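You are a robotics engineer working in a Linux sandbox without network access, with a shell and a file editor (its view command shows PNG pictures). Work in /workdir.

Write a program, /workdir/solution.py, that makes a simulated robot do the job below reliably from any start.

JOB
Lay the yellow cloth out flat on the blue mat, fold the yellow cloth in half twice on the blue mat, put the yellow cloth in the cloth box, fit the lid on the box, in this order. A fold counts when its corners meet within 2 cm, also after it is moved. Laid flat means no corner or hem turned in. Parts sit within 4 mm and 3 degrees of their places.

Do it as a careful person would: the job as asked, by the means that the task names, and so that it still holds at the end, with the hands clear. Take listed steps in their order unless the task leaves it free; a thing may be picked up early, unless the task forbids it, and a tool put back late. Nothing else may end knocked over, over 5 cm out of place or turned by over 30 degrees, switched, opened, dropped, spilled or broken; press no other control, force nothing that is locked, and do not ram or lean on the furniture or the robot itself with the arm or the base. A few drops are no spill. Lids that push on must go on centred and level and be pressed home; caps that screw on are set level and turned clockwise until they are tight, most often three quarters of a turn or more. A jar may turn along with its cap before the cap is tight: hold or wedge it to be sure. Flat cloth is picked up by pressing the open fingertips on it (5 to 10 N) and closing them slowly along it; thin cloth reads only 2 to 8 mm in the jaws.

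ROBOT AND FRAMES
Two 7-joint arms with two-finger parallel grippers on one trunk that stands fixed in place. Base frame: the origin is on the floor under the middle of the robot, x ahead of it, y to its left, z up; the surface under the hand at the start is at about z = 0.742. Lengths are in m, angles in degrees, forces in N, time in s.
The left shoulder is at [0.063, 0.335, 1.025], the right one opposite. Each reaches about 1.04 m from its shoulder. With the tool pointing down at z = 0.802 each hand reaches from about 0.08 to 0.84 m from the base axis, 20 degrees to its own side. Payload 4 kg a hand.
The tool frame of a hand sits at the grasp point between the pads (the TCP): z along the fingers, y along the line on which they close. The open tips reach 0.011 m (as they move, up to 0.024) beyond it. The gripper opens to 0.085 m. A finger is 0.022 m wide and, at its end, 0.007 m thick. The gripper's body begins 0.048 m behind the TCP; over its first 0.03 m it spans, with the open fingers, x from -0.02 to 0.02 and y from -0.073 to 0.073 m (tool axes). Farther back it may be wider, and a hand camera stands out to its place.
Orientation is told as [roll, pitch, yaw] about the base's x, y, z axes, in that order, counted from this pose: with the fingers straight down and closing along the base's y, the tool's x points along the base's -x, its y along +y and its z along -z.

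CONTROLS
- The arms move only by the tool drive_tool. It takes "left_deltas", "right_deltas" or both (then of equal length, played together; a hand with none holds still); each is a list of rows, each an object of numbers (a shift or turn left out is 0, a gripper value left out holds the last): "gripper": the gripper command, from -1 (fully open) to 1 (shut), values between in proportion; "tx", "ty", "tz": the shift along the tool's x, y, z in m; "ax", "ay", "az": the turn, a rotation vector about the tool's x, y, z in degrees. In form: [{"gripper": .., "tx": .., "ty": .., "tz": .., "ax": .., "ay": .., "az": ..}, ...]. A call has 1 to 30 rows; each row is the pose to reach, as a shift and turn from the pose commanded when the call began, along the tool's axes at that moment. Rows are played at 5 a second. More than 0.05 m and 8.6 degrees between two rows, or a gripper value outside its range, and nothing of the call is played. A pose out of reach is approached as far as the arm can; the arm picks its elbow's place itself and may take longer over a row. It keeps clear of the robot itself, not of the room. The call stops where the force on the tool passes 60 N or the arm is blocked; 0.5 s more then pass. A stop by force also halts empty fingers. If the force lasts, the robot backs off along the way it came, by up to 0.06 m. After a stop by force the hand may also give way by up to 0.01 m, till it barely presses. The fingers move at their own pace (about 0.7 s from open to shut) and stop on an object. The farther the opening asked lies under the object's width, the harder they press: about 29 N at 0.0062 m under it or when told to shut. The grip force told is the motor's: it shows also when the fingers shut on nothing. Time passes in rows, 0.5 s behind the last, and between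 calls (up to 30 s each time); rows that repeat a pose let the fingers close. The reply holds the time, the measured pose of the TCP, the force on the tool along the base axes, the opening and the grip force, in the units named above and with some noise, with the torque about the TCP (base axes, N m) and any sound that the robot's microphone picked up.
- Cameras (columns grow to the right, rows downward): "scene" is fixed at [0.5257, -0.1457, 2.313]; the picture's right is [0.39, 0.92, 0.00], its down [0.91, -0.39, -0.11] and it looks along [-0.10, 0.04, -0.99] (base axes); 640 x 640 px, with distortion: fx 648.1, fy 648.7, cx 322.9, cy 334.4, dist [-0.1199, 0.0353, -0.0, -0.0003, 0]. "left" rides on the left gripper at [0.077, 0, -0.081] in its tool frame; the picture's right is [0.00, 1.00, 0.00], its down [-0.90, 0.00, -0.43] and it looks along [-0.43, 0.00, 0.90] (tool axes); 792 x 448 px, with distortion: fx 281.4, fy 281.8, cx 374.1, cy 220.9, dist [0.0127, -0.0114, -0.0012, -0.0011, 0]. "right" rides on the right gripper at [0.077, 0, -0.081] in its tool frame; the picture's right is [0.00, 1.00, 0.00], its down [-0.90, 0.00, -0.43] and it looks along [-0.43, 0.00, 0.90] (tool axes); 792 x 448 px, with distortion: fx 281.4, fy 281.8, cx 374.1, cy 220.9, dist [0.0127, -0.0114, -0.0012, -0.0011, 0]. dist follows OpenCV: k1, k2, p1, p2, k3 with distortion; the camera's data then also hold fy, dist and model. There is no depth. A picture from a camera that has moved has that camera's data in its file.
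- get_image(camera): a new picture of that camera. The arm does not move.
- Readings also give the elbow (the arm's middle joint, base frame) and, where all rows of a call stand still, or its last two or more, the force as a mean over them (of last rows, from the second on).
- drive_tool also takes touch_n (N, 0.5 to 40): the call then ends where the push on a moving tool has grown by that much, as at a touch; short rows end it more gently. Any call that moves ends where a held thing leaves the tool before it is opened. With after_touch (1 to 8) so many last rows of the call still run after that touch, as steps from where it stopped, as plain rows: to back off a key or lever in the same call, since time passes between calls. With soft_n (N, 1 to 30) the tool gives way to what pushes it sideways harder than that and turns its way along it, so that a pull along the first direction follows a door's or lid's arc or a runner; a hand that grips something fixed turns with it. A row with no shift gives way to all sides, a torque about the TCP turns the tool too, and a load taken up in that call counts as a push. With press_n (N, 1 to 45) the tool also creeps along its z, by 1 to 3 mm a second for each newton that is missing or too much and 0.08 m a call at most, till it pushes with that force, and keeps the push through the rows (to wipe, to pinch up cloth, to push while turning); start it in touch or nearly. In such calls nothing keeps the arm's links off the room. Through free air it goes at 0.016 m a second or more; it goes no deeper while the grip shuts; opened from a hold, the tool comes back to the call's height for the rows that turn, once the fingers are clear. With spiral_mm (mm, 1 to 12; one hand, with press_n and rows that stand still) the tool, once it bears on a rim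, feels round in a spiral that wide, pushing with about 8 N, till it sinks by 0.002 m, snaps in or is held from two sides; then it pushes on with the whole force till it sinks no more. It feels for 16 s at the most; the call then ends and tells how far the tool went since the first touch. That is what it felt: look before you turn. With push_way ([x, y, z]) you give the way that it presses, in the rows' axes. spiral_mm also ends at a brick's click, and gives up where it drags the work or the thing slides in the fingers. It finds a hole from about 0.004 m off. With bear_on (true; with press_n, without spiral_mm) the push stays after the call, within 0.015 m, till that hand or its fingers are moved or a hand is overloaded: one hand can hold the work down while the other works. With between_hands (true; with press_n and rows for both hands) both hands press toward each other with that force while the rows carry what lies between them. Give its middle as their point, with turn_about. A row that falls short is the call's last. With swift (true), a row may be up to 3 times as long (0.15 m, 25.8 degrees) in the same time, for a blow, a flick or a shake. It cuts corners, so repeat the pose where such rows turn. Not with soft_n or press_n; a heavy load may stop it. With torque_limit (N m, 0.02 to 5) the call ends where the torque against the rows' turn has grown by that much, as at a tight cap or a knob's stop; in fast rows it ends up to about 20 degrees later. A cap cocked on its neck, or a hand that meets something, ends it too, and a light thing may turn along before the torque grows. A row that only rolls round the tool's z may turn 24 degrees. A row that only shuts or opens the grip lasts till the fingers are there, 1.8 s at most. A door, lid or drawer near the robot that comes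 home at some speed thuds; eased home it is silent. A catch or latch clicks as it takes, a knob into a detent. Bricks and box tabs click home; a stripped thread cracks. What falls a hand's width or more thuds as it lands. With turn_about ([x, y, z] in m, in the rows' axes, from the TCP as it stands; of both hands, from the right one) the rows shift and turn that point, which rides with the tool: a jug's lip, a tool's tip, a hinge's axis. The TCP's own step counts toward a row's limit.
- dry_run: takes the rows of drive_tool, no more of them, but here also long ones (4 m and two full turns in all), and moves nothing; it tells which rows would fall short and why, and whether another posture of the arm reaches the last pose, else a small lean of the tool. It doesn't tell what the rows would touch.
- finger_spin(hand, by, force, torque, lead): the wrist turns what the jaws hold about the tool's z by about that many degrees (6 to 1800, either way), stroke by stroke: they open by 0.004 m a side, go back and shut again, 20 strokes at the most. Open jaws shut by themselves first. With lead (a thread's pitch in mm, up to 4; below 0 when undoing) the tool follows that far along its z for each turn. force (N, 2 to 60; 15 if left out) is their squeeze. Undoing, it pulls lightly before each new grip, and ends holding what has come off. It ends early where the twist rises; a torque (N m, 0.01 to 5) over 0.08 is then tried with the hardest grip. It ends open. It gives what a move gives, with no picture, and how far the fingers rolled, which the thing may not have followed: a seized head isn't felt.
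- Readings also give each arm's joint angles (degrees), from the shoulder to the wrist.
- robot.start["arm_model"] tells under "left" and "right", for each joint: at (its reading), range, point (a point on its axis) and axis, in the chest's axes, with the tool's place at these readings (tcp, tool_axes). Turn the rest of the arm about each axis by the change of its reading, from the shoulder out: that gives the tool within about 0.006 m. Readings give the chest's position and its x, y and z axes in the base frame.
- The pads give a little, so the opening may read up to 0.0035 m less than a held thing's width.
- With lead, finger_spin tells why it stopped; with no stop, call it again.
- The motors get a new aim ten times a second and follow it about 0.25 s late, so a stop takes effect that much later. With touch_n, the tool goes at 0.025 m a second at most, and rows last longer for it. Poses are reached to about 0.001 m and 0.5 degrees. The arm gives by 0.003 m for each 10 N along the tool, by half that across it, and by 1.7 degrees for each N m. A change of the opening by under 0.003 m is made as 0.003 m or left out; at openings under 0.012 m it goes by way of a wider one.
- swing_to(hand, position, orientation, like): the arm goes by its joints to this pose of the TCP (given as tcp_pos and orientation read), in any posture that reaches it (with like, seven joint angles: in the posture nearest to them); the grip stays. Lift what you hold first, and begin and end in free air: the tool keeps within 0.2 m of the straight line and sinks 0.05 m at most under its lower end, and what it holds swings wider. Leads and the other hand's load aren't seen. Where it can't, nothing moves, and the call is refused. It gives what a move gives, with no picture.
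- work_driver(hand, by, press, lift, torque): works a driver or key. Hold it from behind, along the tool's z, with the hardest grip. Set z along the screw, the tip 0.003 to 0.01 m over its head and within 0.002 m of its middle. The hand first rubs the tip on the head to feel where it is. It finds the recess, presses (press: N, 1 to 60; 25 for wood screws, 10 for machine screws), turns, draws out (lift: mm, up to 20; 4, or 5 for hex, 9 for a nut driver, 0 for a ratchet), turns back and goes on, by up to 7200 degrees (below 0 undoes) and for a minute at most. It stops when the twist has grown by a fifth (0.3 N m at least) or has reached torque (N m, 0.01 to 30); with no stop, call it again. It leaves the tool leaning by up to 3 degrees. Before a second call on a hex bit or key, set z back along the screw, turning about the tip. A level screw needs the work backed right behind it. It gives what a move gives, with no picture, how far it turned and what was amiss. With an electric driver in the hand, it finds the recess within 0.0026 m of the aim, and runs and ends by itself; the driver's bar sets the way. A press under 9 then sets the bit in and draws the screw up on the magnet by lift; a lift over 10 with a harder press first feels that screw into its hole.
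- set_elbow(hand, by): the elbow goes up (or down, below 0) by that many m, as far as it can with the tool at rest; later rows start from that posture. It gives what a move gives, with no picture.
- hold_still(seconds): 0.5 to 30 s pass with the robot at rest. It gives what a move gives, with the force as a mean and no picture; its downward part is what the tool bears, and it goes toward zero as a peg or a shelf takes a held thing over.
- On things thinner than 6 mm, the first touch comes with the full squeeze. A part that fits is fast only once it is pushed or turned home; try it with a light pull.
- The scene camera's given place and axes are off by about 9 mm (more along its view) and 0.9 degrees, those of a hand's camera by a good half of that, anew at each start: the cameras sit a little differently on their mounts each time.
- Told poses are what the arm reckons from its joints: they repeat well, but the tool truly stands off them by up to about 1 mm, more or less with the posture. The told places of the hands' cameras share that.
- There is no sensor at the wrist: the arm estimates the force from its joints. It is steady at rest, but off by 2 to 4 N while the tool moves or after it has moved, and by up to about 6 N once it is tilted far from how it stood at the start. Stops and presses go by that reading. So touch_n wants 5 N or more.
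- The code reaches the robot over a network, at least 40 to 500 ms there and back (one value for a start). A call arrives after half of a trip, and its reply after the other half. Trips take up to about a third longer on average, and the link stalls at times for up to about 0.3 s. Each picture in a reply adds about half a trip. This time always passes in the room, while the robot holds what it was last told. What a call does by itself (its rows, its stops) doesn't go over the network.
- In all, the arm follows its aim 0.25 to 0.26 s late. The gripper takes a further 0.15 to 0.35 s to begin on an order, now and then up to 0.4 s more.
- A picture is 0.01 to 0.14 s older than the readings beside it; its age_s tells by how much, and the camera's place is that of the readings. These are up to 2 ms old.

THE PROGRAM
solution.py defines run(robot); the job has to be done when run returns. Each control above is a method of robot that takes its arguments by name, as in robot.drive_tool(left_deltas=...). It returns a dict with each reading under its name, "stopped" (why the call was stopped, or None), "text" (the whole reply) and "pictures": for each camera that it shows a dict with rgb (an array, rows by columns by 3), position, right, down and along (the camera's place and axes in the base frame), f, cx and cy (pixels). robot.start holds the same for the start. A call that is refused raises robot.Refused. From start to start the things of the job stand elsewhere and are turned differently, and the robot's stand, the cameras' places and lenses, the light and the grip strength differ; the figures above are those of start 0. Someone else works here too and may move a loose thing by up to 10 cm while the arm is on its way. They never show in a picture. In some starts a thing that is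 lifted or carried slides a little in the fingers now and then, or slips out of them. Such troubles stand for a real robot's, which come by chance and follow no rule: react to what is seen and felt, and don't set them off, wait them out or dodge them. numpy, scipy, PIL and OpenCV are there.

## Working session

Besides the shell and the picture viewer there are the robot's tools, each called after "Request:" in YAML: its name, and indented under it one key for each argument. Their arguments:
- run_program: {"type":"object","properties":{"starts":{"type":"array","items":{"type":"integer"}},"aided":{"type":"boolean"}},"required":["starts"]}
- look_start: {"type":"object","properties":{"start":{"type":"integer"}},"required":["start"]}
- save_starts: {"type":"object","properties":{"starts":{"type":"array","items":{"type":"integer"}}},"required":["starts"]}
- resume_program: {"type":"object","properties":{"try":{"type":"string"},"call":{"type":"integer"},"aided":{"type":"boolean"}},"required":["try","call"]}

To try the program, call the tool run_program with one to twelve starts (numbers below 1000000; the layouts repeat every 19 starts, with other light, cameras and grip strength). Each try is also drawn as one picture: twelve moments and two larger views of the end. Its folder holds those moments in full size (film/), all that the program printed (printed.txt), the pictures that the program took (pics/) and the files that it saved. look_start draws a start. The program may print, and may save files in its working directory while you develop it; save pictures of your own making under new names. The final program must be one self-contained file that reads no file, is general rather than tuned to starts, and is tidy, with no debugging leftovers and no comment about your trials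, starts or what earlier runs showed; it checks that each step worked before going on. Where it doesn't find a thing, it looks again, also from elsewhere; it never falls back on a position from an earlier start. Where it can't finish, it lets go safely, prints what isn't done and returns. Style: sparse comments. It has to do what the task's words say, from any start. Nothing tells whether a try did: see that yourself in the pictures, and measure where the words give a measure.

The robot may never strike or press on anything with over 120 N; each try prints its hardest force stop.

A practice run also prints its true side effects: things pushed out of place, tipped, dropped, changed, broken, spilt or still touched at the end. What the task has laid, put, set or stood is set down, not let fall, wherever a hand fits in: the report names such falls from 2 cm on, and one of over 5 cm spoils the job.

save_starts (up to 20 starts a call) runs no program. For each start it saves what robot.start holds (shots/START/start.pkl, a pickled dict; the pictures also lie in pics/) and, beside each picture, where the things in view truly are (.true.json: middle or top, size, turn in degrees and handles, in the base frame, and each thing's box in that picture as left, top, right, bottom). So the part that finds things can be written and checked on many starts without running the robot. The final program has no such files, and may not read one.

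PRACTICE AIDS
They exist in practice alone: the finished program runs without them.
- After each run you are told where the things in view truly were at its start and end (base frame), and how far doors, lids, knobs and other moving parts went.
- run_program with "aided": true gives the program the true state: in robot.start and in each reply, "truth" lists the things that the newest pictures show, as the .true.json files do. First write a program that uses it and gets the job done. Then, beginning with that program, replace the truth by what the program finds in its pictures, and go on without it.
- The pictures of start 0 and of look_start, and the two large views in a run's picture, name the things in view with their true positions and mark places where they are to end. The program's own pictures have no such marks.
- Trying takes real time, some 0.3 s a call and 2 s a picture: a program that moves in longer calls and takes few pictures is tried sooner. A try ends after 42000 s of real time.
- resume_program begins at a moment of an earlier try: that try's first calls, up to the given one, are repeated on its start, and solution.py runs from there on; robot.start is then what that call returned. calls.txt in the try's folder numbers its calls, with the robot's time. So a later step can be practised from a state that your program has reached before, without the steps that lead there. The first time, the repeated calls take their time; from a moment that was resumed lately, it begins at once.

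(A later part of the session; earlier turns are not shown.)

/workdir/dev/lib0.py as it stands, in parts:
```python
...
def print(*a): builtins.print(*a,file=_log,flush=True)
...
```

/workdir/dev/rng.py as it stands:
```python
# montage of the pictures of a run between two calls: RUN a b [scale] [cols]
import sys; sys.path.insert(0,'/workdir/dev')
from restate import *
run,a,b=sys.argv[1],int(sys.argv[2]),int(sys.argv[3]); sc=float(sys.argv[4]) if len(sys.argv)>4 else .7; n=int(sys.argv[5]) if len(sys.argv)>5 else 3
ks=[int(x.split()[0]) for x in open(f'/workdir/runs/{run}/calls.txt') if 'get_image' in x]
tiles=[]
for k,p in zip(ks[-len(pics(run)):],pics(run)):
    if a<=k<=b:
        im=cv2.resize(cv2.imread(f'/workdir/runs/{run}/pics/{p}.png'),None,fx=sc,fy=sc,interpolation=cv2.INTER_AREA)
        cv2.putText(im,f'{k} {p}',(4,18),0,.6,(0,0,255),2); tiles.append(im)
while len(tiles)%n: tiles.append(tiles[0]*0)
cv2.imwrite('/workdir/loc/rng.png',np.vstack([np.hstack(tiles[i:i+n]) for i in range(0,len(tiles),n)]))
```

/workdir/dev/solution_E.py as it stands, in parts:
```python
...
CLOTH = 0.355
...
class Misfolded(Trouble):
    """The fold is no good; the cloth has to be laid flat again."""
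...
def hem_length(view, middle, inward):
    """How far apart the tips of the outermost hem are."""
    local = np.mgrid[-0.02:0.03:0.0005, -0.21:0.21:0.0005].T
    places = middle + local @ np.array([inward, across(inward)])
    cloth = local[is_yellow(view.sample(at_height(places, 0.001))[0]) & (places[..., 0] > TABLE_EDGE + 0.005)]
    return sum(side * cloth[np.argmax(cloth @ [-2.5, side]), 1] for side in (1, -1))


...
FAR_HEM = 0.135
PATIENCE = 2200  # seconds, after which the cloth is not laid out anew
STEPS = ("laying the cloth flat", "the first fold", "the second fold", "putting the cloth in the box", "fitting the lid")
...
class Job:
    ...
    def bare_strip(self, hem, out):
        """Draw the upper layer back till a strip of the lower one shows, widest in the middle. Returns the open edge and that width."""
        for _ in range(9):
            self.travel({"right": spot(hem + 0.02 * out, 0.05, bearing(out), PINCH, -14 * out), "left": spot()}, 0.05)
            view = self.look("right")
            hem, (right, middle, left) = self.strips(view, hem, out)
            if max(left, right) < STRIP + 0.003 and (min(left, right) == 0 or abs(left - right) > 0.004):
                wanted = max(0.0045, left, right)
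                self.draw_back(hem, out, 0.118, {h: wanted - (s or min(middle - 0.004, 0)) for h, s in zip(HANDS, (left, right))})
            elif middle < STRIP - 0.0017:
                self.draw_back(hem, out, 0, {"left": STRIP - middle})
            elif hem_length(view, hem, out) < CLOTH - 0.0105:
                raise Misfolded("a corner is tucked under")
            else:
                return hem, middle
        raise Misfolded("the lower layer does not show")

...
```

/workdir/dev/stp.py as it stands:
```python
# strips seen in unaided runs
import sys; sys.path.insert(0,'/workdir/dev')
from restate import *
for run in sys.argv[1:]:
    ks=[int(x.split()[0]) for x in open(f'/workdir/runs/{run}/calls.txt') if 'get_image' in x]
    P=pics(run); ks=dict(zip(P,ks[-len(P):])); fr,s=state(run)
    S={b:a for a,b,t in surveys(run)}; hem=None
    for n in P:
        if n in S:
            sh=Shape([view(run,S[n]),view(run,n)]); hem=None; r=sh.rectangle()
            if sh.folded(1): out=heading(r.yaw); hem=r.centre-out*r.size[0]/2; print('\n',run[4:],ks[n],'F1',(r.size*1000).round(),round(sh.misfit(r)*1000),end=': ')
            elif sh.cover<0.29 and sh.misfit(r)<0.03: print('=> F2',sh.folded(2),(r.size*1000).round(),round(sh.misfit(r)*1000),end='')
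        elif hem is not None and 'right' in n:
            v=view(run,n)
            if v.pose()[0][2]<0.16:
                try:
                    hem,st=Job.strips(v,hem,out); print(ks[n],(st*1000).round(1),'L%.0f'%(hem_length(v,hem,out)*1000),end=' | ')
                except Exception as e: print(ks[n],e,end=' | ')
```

View /workdir/loc/sheet_107_start145.png

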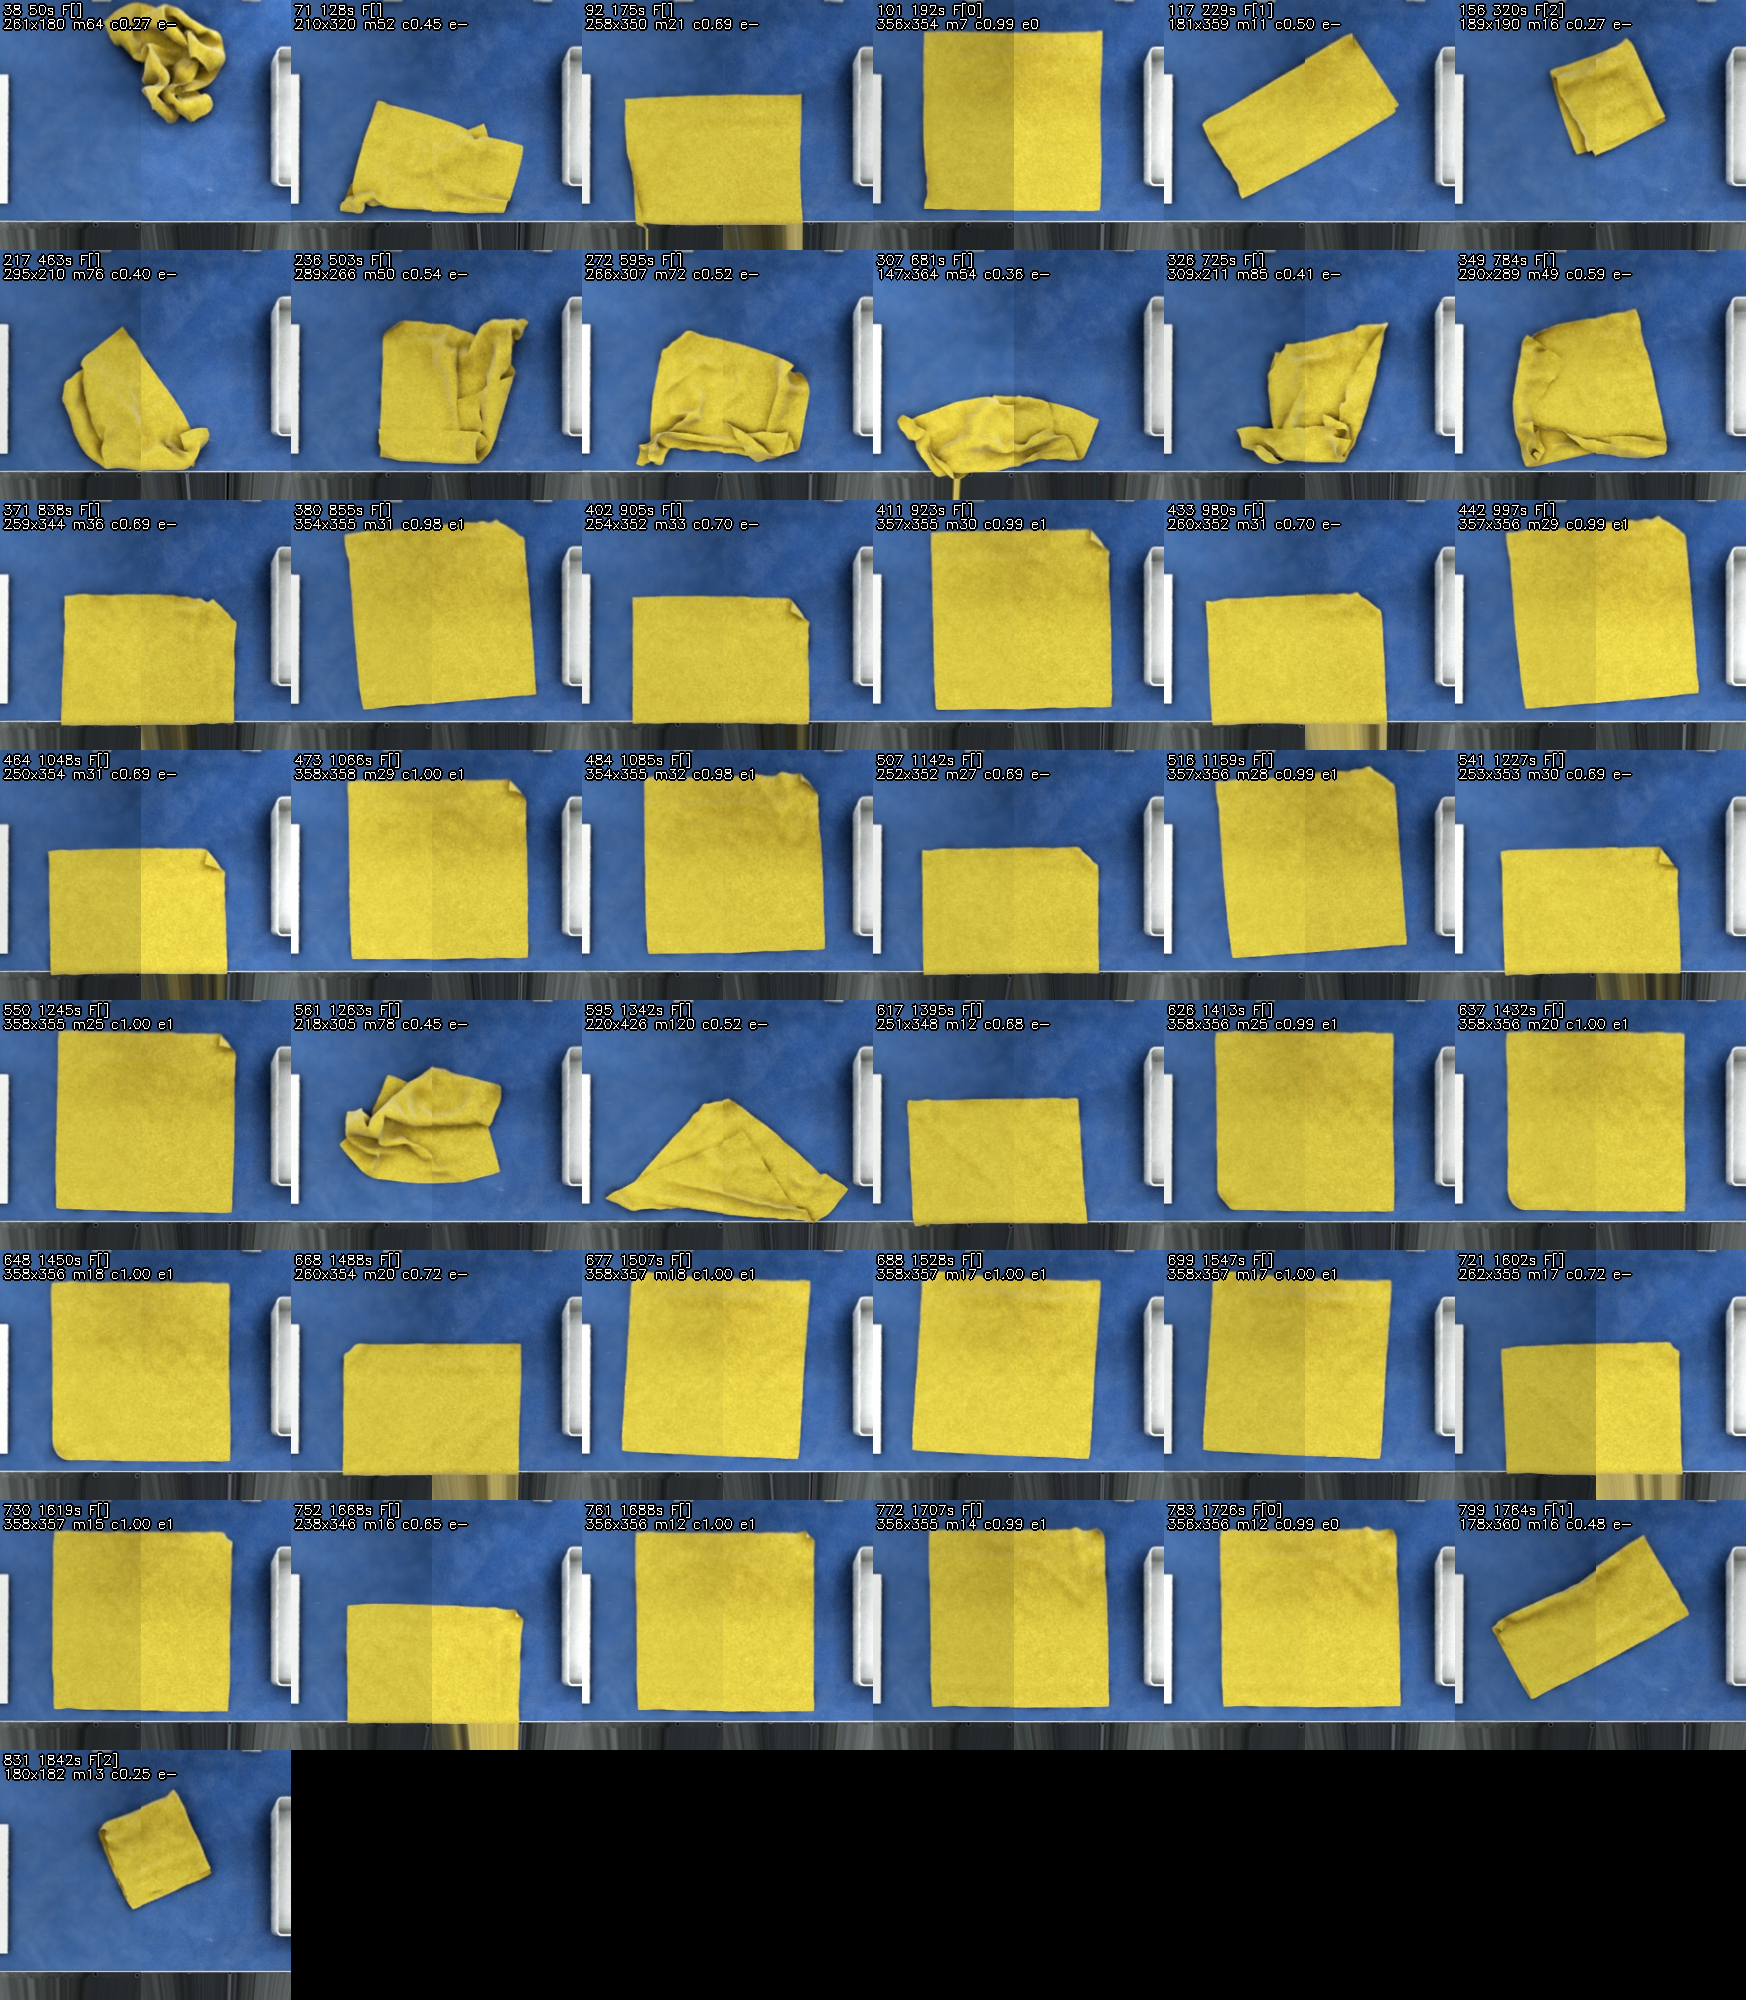

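```bash
cd /workdir; cmp solution.py dev/solution_E.py && echo "solution.py = E"; (timeout 60 python3 dev/stp.py $(cd runs; ls -d 103_*) > loc/s1.txt 2>&1 & timeout 60 python3 dev/stp.py $(cd runs; ls -d 105_* 106_*) > loc/s2.txt 2>&1; wait); cat loc/s1.txt loc/s2.txt | python3 -c "
import sys,re
for l in sys.stdin:
    L=re.findall(r'L(\d+)',l)
    if L: print(l.split(':')[0], L[-3:], l[l.find('=>'):].strip()[:60] if '=>' in l else '-')
"; python3 dev/rng.py 107_start145 800 817 1 2; cp loc/rng.png loc/a.png; python3 dev/rng.py 107_start139 213 222 1 2; python3 -c "
import cv2,numpy as np
a,b=cv2.imread('loc/a.png'),cv2.imread('loc/rng.png'); cv2.imwrite('loc/ab.png',np.vstack([a[:896],b[:448]]))"
```

```text
solution.py = E
 start102 120 F1 [183. 357.] 6 ['357', '358', '356'] => F2 True [187. 178.] 10
 start103 328 F1 [186. 363.] 14 ['362', '363', '363'] => F2 True [184. 187.] 14
 start104 170 F1 [182. 358.] 6 ['359', '360', '360'] => F2 False [195. 180.] 18
 start104 301 F1 [182. 358.] 9 ['363', '363', '363'] => F2 True [191. 180.] 14
 start104 603 F1 [182. 358.] 11 ['356', '340', '338'] -
 start104 800 F1 [181. 358.] 7 ['359', '352', '354'] => F2 False [184. 199.] 22
 start105 117 F1 [184. 358.] 10 ['348', '348', '344'] => F2 True [184. 180.] 10
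 start106 163 F1 [180. 357.] 7 ['354', '356', '340'] -
 start106 321 F1 [178. 364.] 14 ['358', '359', '357'] => F2 True [182. 186.] 15
 start107 198 F1 [182. 357.] 10 ['357', '358', '358'] => F2 True [179. 179.] 8
 start108 479 F1 [181. 355.] 8 ['355', '351', '349'] => F2 True [180. 178.] 10
 start109 171 F1 [181. 356.] 6 ['357', '357', '357'] => F2 True [186. 179.] 13
 start110 132 F1 [182. 358.] 12 ['353', '354', '353'] => F2 True [178. 182.] 6
 start111 115 F1 [181. 357.] 6 ['358', '357', '360'] => F2 True [182. 179.] 7
 start112 217 F1 [180. 362.] 13 ['369', '368', '369'] => F2 True [185. 180.] 12
 start113 265 F1 [183. 357.] 8 ['354', '339', '339'] -
 start113 376 F1 [179. 364.] 14 ['353', '354', '354'] => F2 True [182. 188.] 18
 start114 120 F1 [182. 356.] 6 ['356', '354', '353'] => F2 True [182. 185.] 16=> F2 True [183. 182.] 20
 start115 197 F1 [182. 358.] 10 ['358', '358', '357'] => F2 True [182. 181.] 13
 start116 146 F1 [184. 360.] 6 ['354', '356', '355'] => F2 True [180. 185.] 8
 start117 185 F1 [183. 357.] 8 ['353', '353', '354'] => F2 True [180. 183.] 11
 start118 118 F1 [184. 359.] 14 ['359', '359', '358'] => F2 True [183. 179.] 9
 start119 138 F1 [182. 359.] 6 ['357', '355', '357'] => F2 True [183. 181.] 9
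 start120 146 F1 [181. 359.] 6 ['354', '353', '353'] => F2 True [181. 183.] 9
 start121 182 F1 [182. 357.] 7 ['351', '351', '351'] => F2 True [182. 178.] 8
 start122 134 F1 [181. 358.] 14 ['358', '358', '357'] => F2 True [182. 181.] 11
 start123 117 F1 [180. 360.] 13 ['355', '356', '357'] => F2 True [182. 180.] 9
 start124 169 F1 [185. 356.] 6 ['355', '355', '354'] => F2 True [183. 180.] 9
 start125 164 F1 [180. 357.] 5 ['355', '360', '360'] => F2 True [186. 177.] 13
 start126 117 F1 [182. 358.] 14 ['352', '354', '352'] => F2 True [192. 182.] 16
 start127 168 F1 [182. 358.] 7 ['357', '357', '357'] -
 start128 152 F1 [182. 356.] 6 ['358', '358', '357'] => F2 True [182. 178.] 12=> F2 True [183. 174.] 13=> F2 True
 start129 166 F1 [183. 356.] 10 ['352', '353', '353'] => F2 True [182. 181.] 8
 start130 192 F1 [182. 358.] 7 ['359', '359', '359'] => F2 True [184. 180.] 8
 start131 116 F1 [182. 358.] 5 ['356', '356', '356'] => F2 True [182. 185.] 10
 start132 115 F1 [182. 360.] 6 ['353', '355', '356'] => F2 True [184. 182.] 8
 start134 134 F1 [183. 358.] 5 ['356', '356', '356'] => F2 True [182. 180.] 7
 start135 160 F1 [184. 358.] 8 ['352', '352', '353'] => F2 True [184. 182.] 8
```

View /workdir/loc/ab.png

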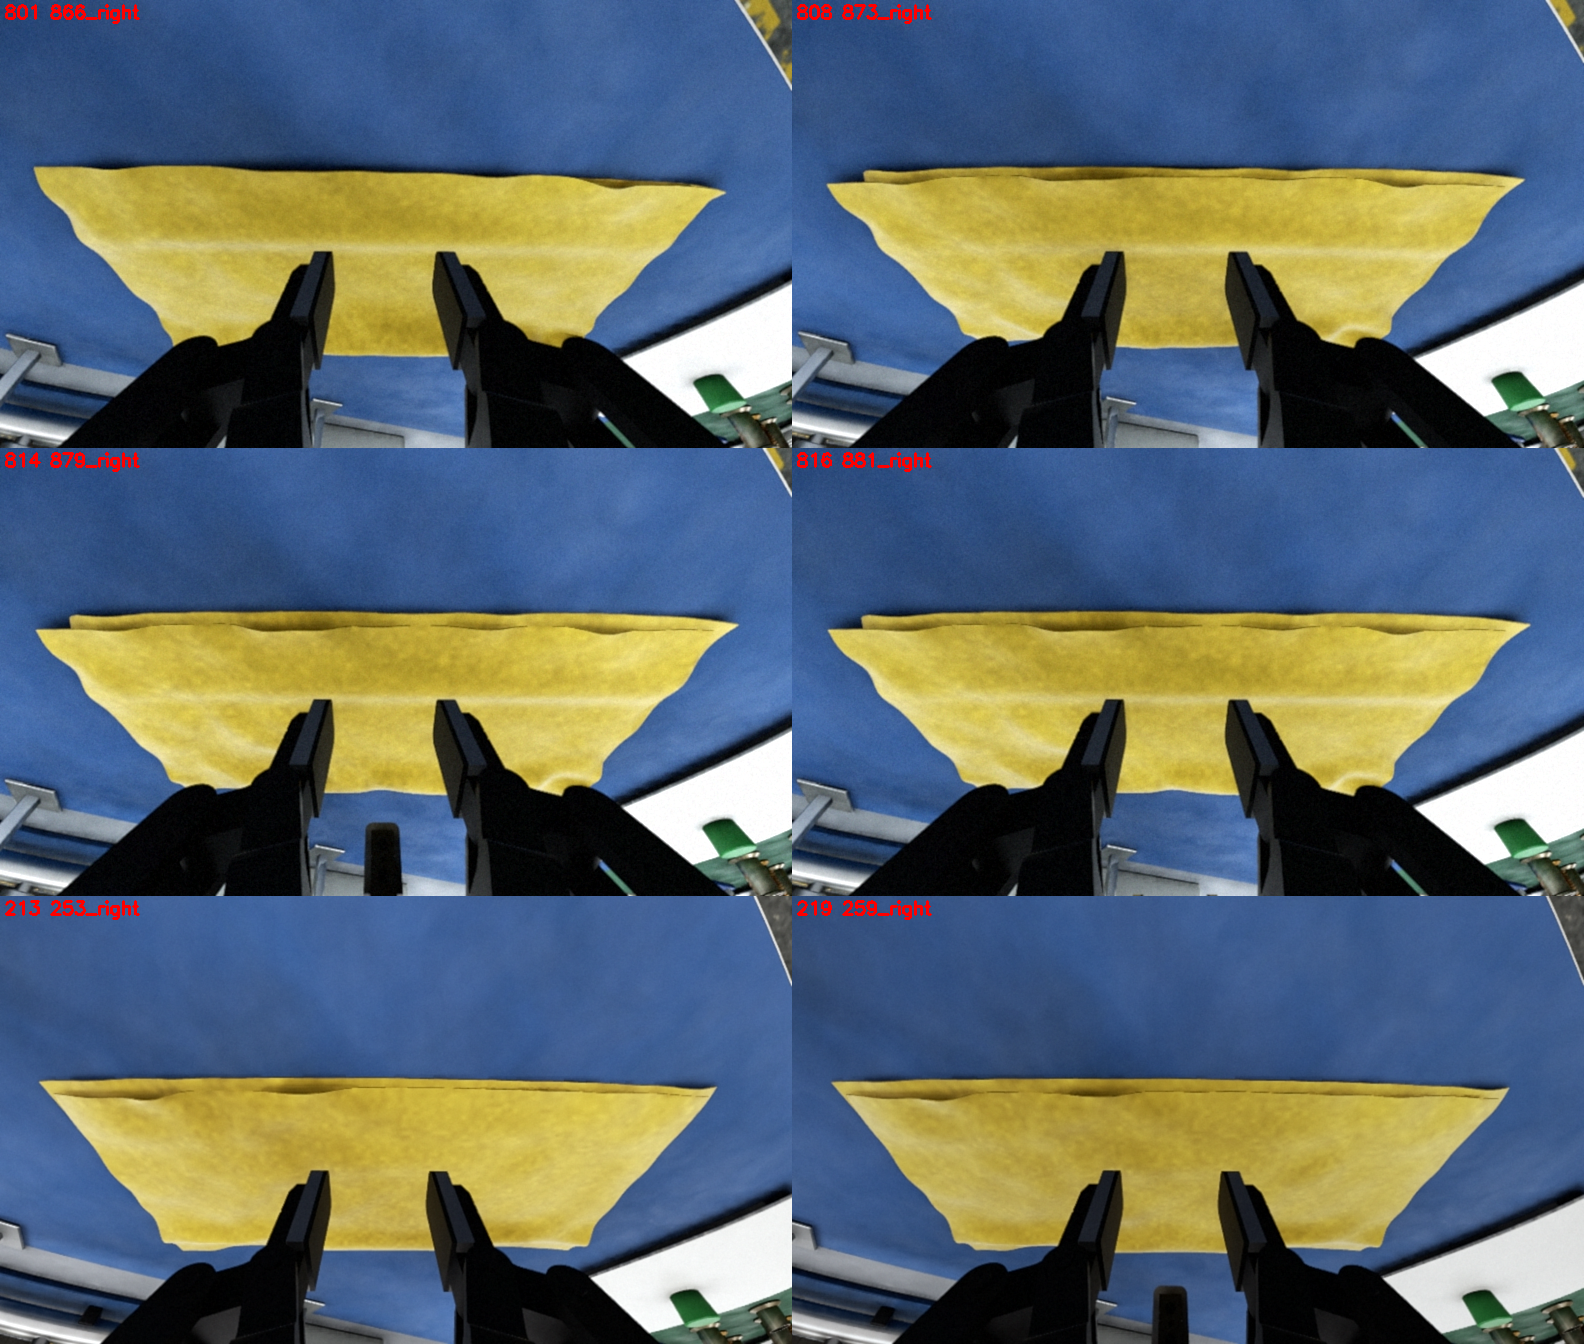

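```bash
cd /workdir; python3 - <<'E'
import sys; sys.path.insert(0,'dev'); from ed import *
sub(F,"""            elif hem_length(view, hem, out) < CLOTH - 0.0105:
                raise Misfolded("a corner is tucked under")""","""            elif not -0.0105 < hem_length(view, hem, out) - CLOTH < 0.012:
                raise Misfolded("a corner is tucked under or sticks out")""")
sub(C,"PATIENCE = 2200","PATIENCE = 3600")
E
python3 build.py --final && cp solution.py dev/solution_F.py && diff dev/solution_E.py dev/solution_F.py
cat >> solution.py <<'E'


import time as _time
_run = run


class _Timed:
    def __init__(self, robot):
        self._robot, self._t0, self.start, self.Refused = robot, _time.monotonic(), robot.start, robot.Refused

    def __getattr__(self, name):
        def call(*a, **k):
            if _time.monotonic() - self._t0 > 3960:
                raise RuntimeError("practice cut off")
            return getattr(self._robot, name)(*a, **k)
        return call


def run(robot):
    _run(_Timed(robot))
E
python3 -c "import solution; print(solution.run, solution.PATIENCE)"
```

```text
1523 lines
695c695
< PATIENCE = 2200  # seconds, after which the cloth is not laid out anew
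---
> PATIENCE = 3600  # seconds, after which the cloth is not laid out anew
1242,1243c1242,1243
<             elif hem_length(view, hem, out) < CLOTH - 0.0105:
<                 raise Misfolded("a corner is tucked under")
---
>             elif not -0.0105 < hem_length(view, hem, out) - CLOTH < 0.012:
>                 raise Misfolded("a corner is tucked under or sticks out")
<function run at 0x7f9207cc6ac0> 3600
```

Request:
run_program:
  starts: [146,147,148,149]

```text
start 146: the program crashed; ended at 810 s after 400 calls; force stops 0; side effects: viewport cloth is still touched; picture: runs/108_start146/film.png
truly, at the start (base frame, m): yellow cloth middle [0.54, -0.103, 0.763], its own corners [[0.51, -0.076, 0.743], [0.449, -0.159, 0.749], [0.548, -0.187, 0.743], [0.647, 0.018, 0.744]], 23% lying open; blue mat top [0.552, -0.031, 0.742], turned 176.0 degrees; cloth box top [0.48, -0.371, 0.746], turned -94.0 degrees; box lid middle [0.605, 0.268, 0.761], turned -114.0 degrees; cloth box middle [0.48, -0.371, 0.764], turned -94.0 degrees
truly, at the end (base frame, m): yellow cloth middle [0.42, 0.013, 0.75], its own corners [[0.313, 0.199, 0.738], [0.535, 0.12, 0.743], [0.479, -0.192, 0.748], [0.441, -0.083, 0.748]], 52% lying open; blue mat top [0.552, -0.031, 0.742], turned 176.0 degrees; box lid middle [0.506, 0.406, 0.761], turned -89.0 degrees; cloth box middle [0.48, -0.371, 0.764], turned -94.0 degrees
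Traceback (most recent call last):
  File "solution.py", line 1543, in run
    _run(_Timed(robot))
    ~~~~^^^^^^^^^^^^^^^
  File "solution.py", line 1519, in run
    job.work()
    ~~~~~~~~^^
  File "solution.py", line 1511, in work
    self.pack_cloth()
    ~~~~~~~~~~~~~~~^^
  File "solution.py", line 1492, in pack_cloth
    shape = self.spread(shape)
  File "solution.py", line 1139, in spread
    self.pinch(*hem)
    ~~~~~~~~~~^^^^^^
  File "solution.py", line 933, in pinch
    empty = self.pinch_here(corners, 0.0025 + 0.0007 * attempt)
  File "solution.py", line 909, in pinch_here
    self.move(0.01, **paths)
    ~~~~~~~~~^^^^^^^^^^^^^^^
  File "solution.py", line 732, in move
    self.arms.move(paths, step)
    ~~~~~~~~~~~~~~^^^^^^^^^^^^^
  File "solution.py", line 233, in move
    stopped, played = self.play({h: [row[h] for row in rows[:30]] for h in paths}, options), 30
                      ~~~~~~~~~^^^^^^^^^^^^^^^^^^^^^^^^^^^^^^^^^^^^^^^^^^^^^^^^^^^^^^^^^^^^
  File "solution.py", line 274, in play
    self.reply = self.robot.drive_tool(**rows, **options)
                 ~~~~~~~~~~~~~~~~~~~~~^^^^^^^^^^^^^^^^^^^
  File "solution.py", line 1537, in call
    raise RuntimeError("practice cut off")
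RuntimeError: practice cut off

start 147: the program ran to its end; ended at 464 s after 224 calls; force stops 0; side effects: none; picture: runs/108_start147/film.png
truly, at the start (base frame, m): yellow cloth middle [0.558, -0.072, 0.765], its own corners [[0.532, -0.048, 0.742], [0.47, -0.13, 0.751], [0.571, -0.126, 0.759], [0.689, 0.025, 0.745]], 22% lying open; blue mat top [0.543, -0.043, 0.742], turned -179.0 degrees; cloth box top [0.504, -0.388, 0.746], turned -89.0 degrees; box lid middle [0.577, 0.323, 0.761], turned -31.0 degrees; cloth box middle [0.504, -0.388, 0.764], turned -89.0 degrees
truly, at the end (base frame, m): yellow cloth middle [0.502, -0.392, 0.749], its own corners [[0.423, -0.304, 0.753], [0.416, -0.32, 0.747], [0.42, -0.304, 0.747], [0.42, -0.305, 0.749]], 25% lying open; blue mat top [0.543, -0.043, 0.742], turned -179.0 degrees; cloth box top [0.504, -0.388, 0.746], turned -89.0 degrees; box lid middle [0.505, -0.389, 0.799], turned 1.0 degrees; cloth box middle [0.504, -0.388, 0.764], turned -89.0 degrees; flanged steel tube middle [0.491, 0.607, 0.77], turned -89.0 degrees; short steel stub middle [0.411, 0.6, 0.758], turned -89.0 degrees; small copper blank middle [0.595, 0.591, 0.77], turned 1.0 degrees; flanged steel tube middle [0.419, 0.675, 0.77], turned -89.0 degrees; bronze bellows middle [0.499, 0.682, 0.777], turned -89.0 degrees; small copper blank middle [0.594, 0.635, 0.77], turned 1.0 degrees; large steel blank middle [0.593, 0.679, 0.777], turned 1.0 degrees

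start 148: the program ran to its end; ended at 660 s after 357 calls; force stops 0; side effects: none; picture: runs/108_start148/film.png
truly, at the start (base frame, m): yellow cloth middle [0.584, 0.149, 0.761], its own corners [[0.544, 0.167, 0.743], [0.504, 0.07, 0.75], [0.607, 0.08, 0.743], [0.63, 0.296, 0.753]], 30% lying open; blue mat top [0.592, 0.09, 0.742], turned -174.0 degrees; cloth box top [0.582, -0.257, 0.746], turned -84.0 degrees; box lid middle [0.589, 0.399, 0.761], turned 151.0 degrees; cloth box middle [0.582, -0.257, 0.764], turned -84.0 degrees
truly, at the end (base frame, m): yellow cloth middle [0.588, -0.308, 0.749], its own corners [[0.504, -0.23, 0.747], [0.5, -0.225, 0.748], [0.489, -0.229, 0.75], [0.496, -0.235, 0.752]], 26% lying open; blue mat top [0.592, 0.09, 0.742], turned -174.0 degrees; cloth box top [0.586, -0.291, 0.746], turned -84.0 degrees; box lid middle [0.586, -0.294, 0.799], turned -174.0 degrees; cloth box middle [0.586, -0.291, 0.764], turned -84.0 degrees; flanged steel tube middle [0.486, 0.734, 0.77], turned -84.0 degrees; short steel stub middle [0.407, 0.72, 0.758], turned -84.0 degrees; small copper blank middle [0.591, 0.727, 0.77], turned 6.0 degrees; small copper blank middle [0.587, 0.771, 0.77], turned 6.0 degrees; large steel blank middle [0.582, 0.815, 0.777], turned 6.0 degrees

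start 149: the program ran to its end; ended at 535 s after 235 calls; force stops 0; side effects: none; picture: runs/108_start149/film.png
truly, at the start (base frame, m): yellow cloth middle [0.583, 0.064, 0.76], its own corners [[0.541, 0.092, 0.743], [0.497, -0.011, 0.768], [0.575, -0.011, 0.743], [0.711, 0.192, 0.743]], 31% lying open; blue mat top [0.609, 0.085, 0.742], turned -177.0 degrees; cloth box top [0.582, -0.261, 0.746], turned -87.0 degrees; box lid middle [0.606, 0.395, 0.761], turned 53.0 degrees; cloth box middle [0.582, -0.261, 0.764], turned -87.0 degrees
truly, at the end (base frame, m): yellow cloth middle [0.584, -0.274, 0.75], its own corners [[0.499, -0.187, 0.753], [0.503, -0.198, 0.747], [0.503, -0.189, 0.747], [0.5, -0.188, 0.749]], 25% lying open; blue mat top [0.609, 0.085, 0.742], turned -177.0 degrees; cloth box top [0.582, -0.261, 0.746], turned -87.0 degrees; box lid middle [0.582, -0.263, 0.799], turned 93.0 degrees; cloth box middle [0.582, -0.261, 0.764], turned -87.0 degrees; flanged steel tube middle [0.535, 0.733, 0.77], turned -87.0 degrees; short steel stub middle [0.455, 0.723, 0.758], turned -87.0 degrees; small copper blank middle [0.639, 0.721, 0.77], turned 3.0 degrees; flanged steel tube middle [0.461, 0.799, 0.77], turned -87.0 degrees; bronze bellows middle [0.54, 0.808, 0.777], turned -87.0 degrees; small copper blank middle [0.637, 0.765, 0.77], turned 3.0 degrees; large steel blank middle [0.634, 0.809, 0.777], turned 3.0 degrees
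```

```bash
cd /workdir; cp dev/solution_F.py solution.py; python3 -m py_compile solution.py && echo compiled; echo "leftovers: $(grep -c '_Timed\|dbg\|DBG\|practice' solution.py)"; tail -n 9 solution.py; cat runs/108_start14[789]/printed.txt; python3 -c "
from math import dist
from itertools import combinations
for k,c in {147:[[0.423,-0.304,0.753],[0.416,-0.32,0.747],[0.42,-0.304,0.747],[0.42,-0.305,0.749]],148:[[0.504,-0.23,0.747],[0.5,-0.225,0.748],[0.489,-0.229,0.75],[0.496,-0.235,0.752]],149:[[0.499,-0.187,0.753],[0.503,-0.198,0.747],[0.503,-0.189,0.747],[0.5,-0.188,0.749]]}.items(): print(k, round(1000*max(dist(*p) for p in combinations(c,2)),1))"
```

```text
compiled
leftovers: 0

def run(robot):
    job = Job(robot)
    try:
        job.work()
    except (Trouble, robot.Refused) as trouble:
        print(f"Not done: {', '.join(STEPS[job.done:])} ({trouble}).")
    job.let_go()
    job.stand_clear()
147 18.5
148 15.3
149 13.2
```

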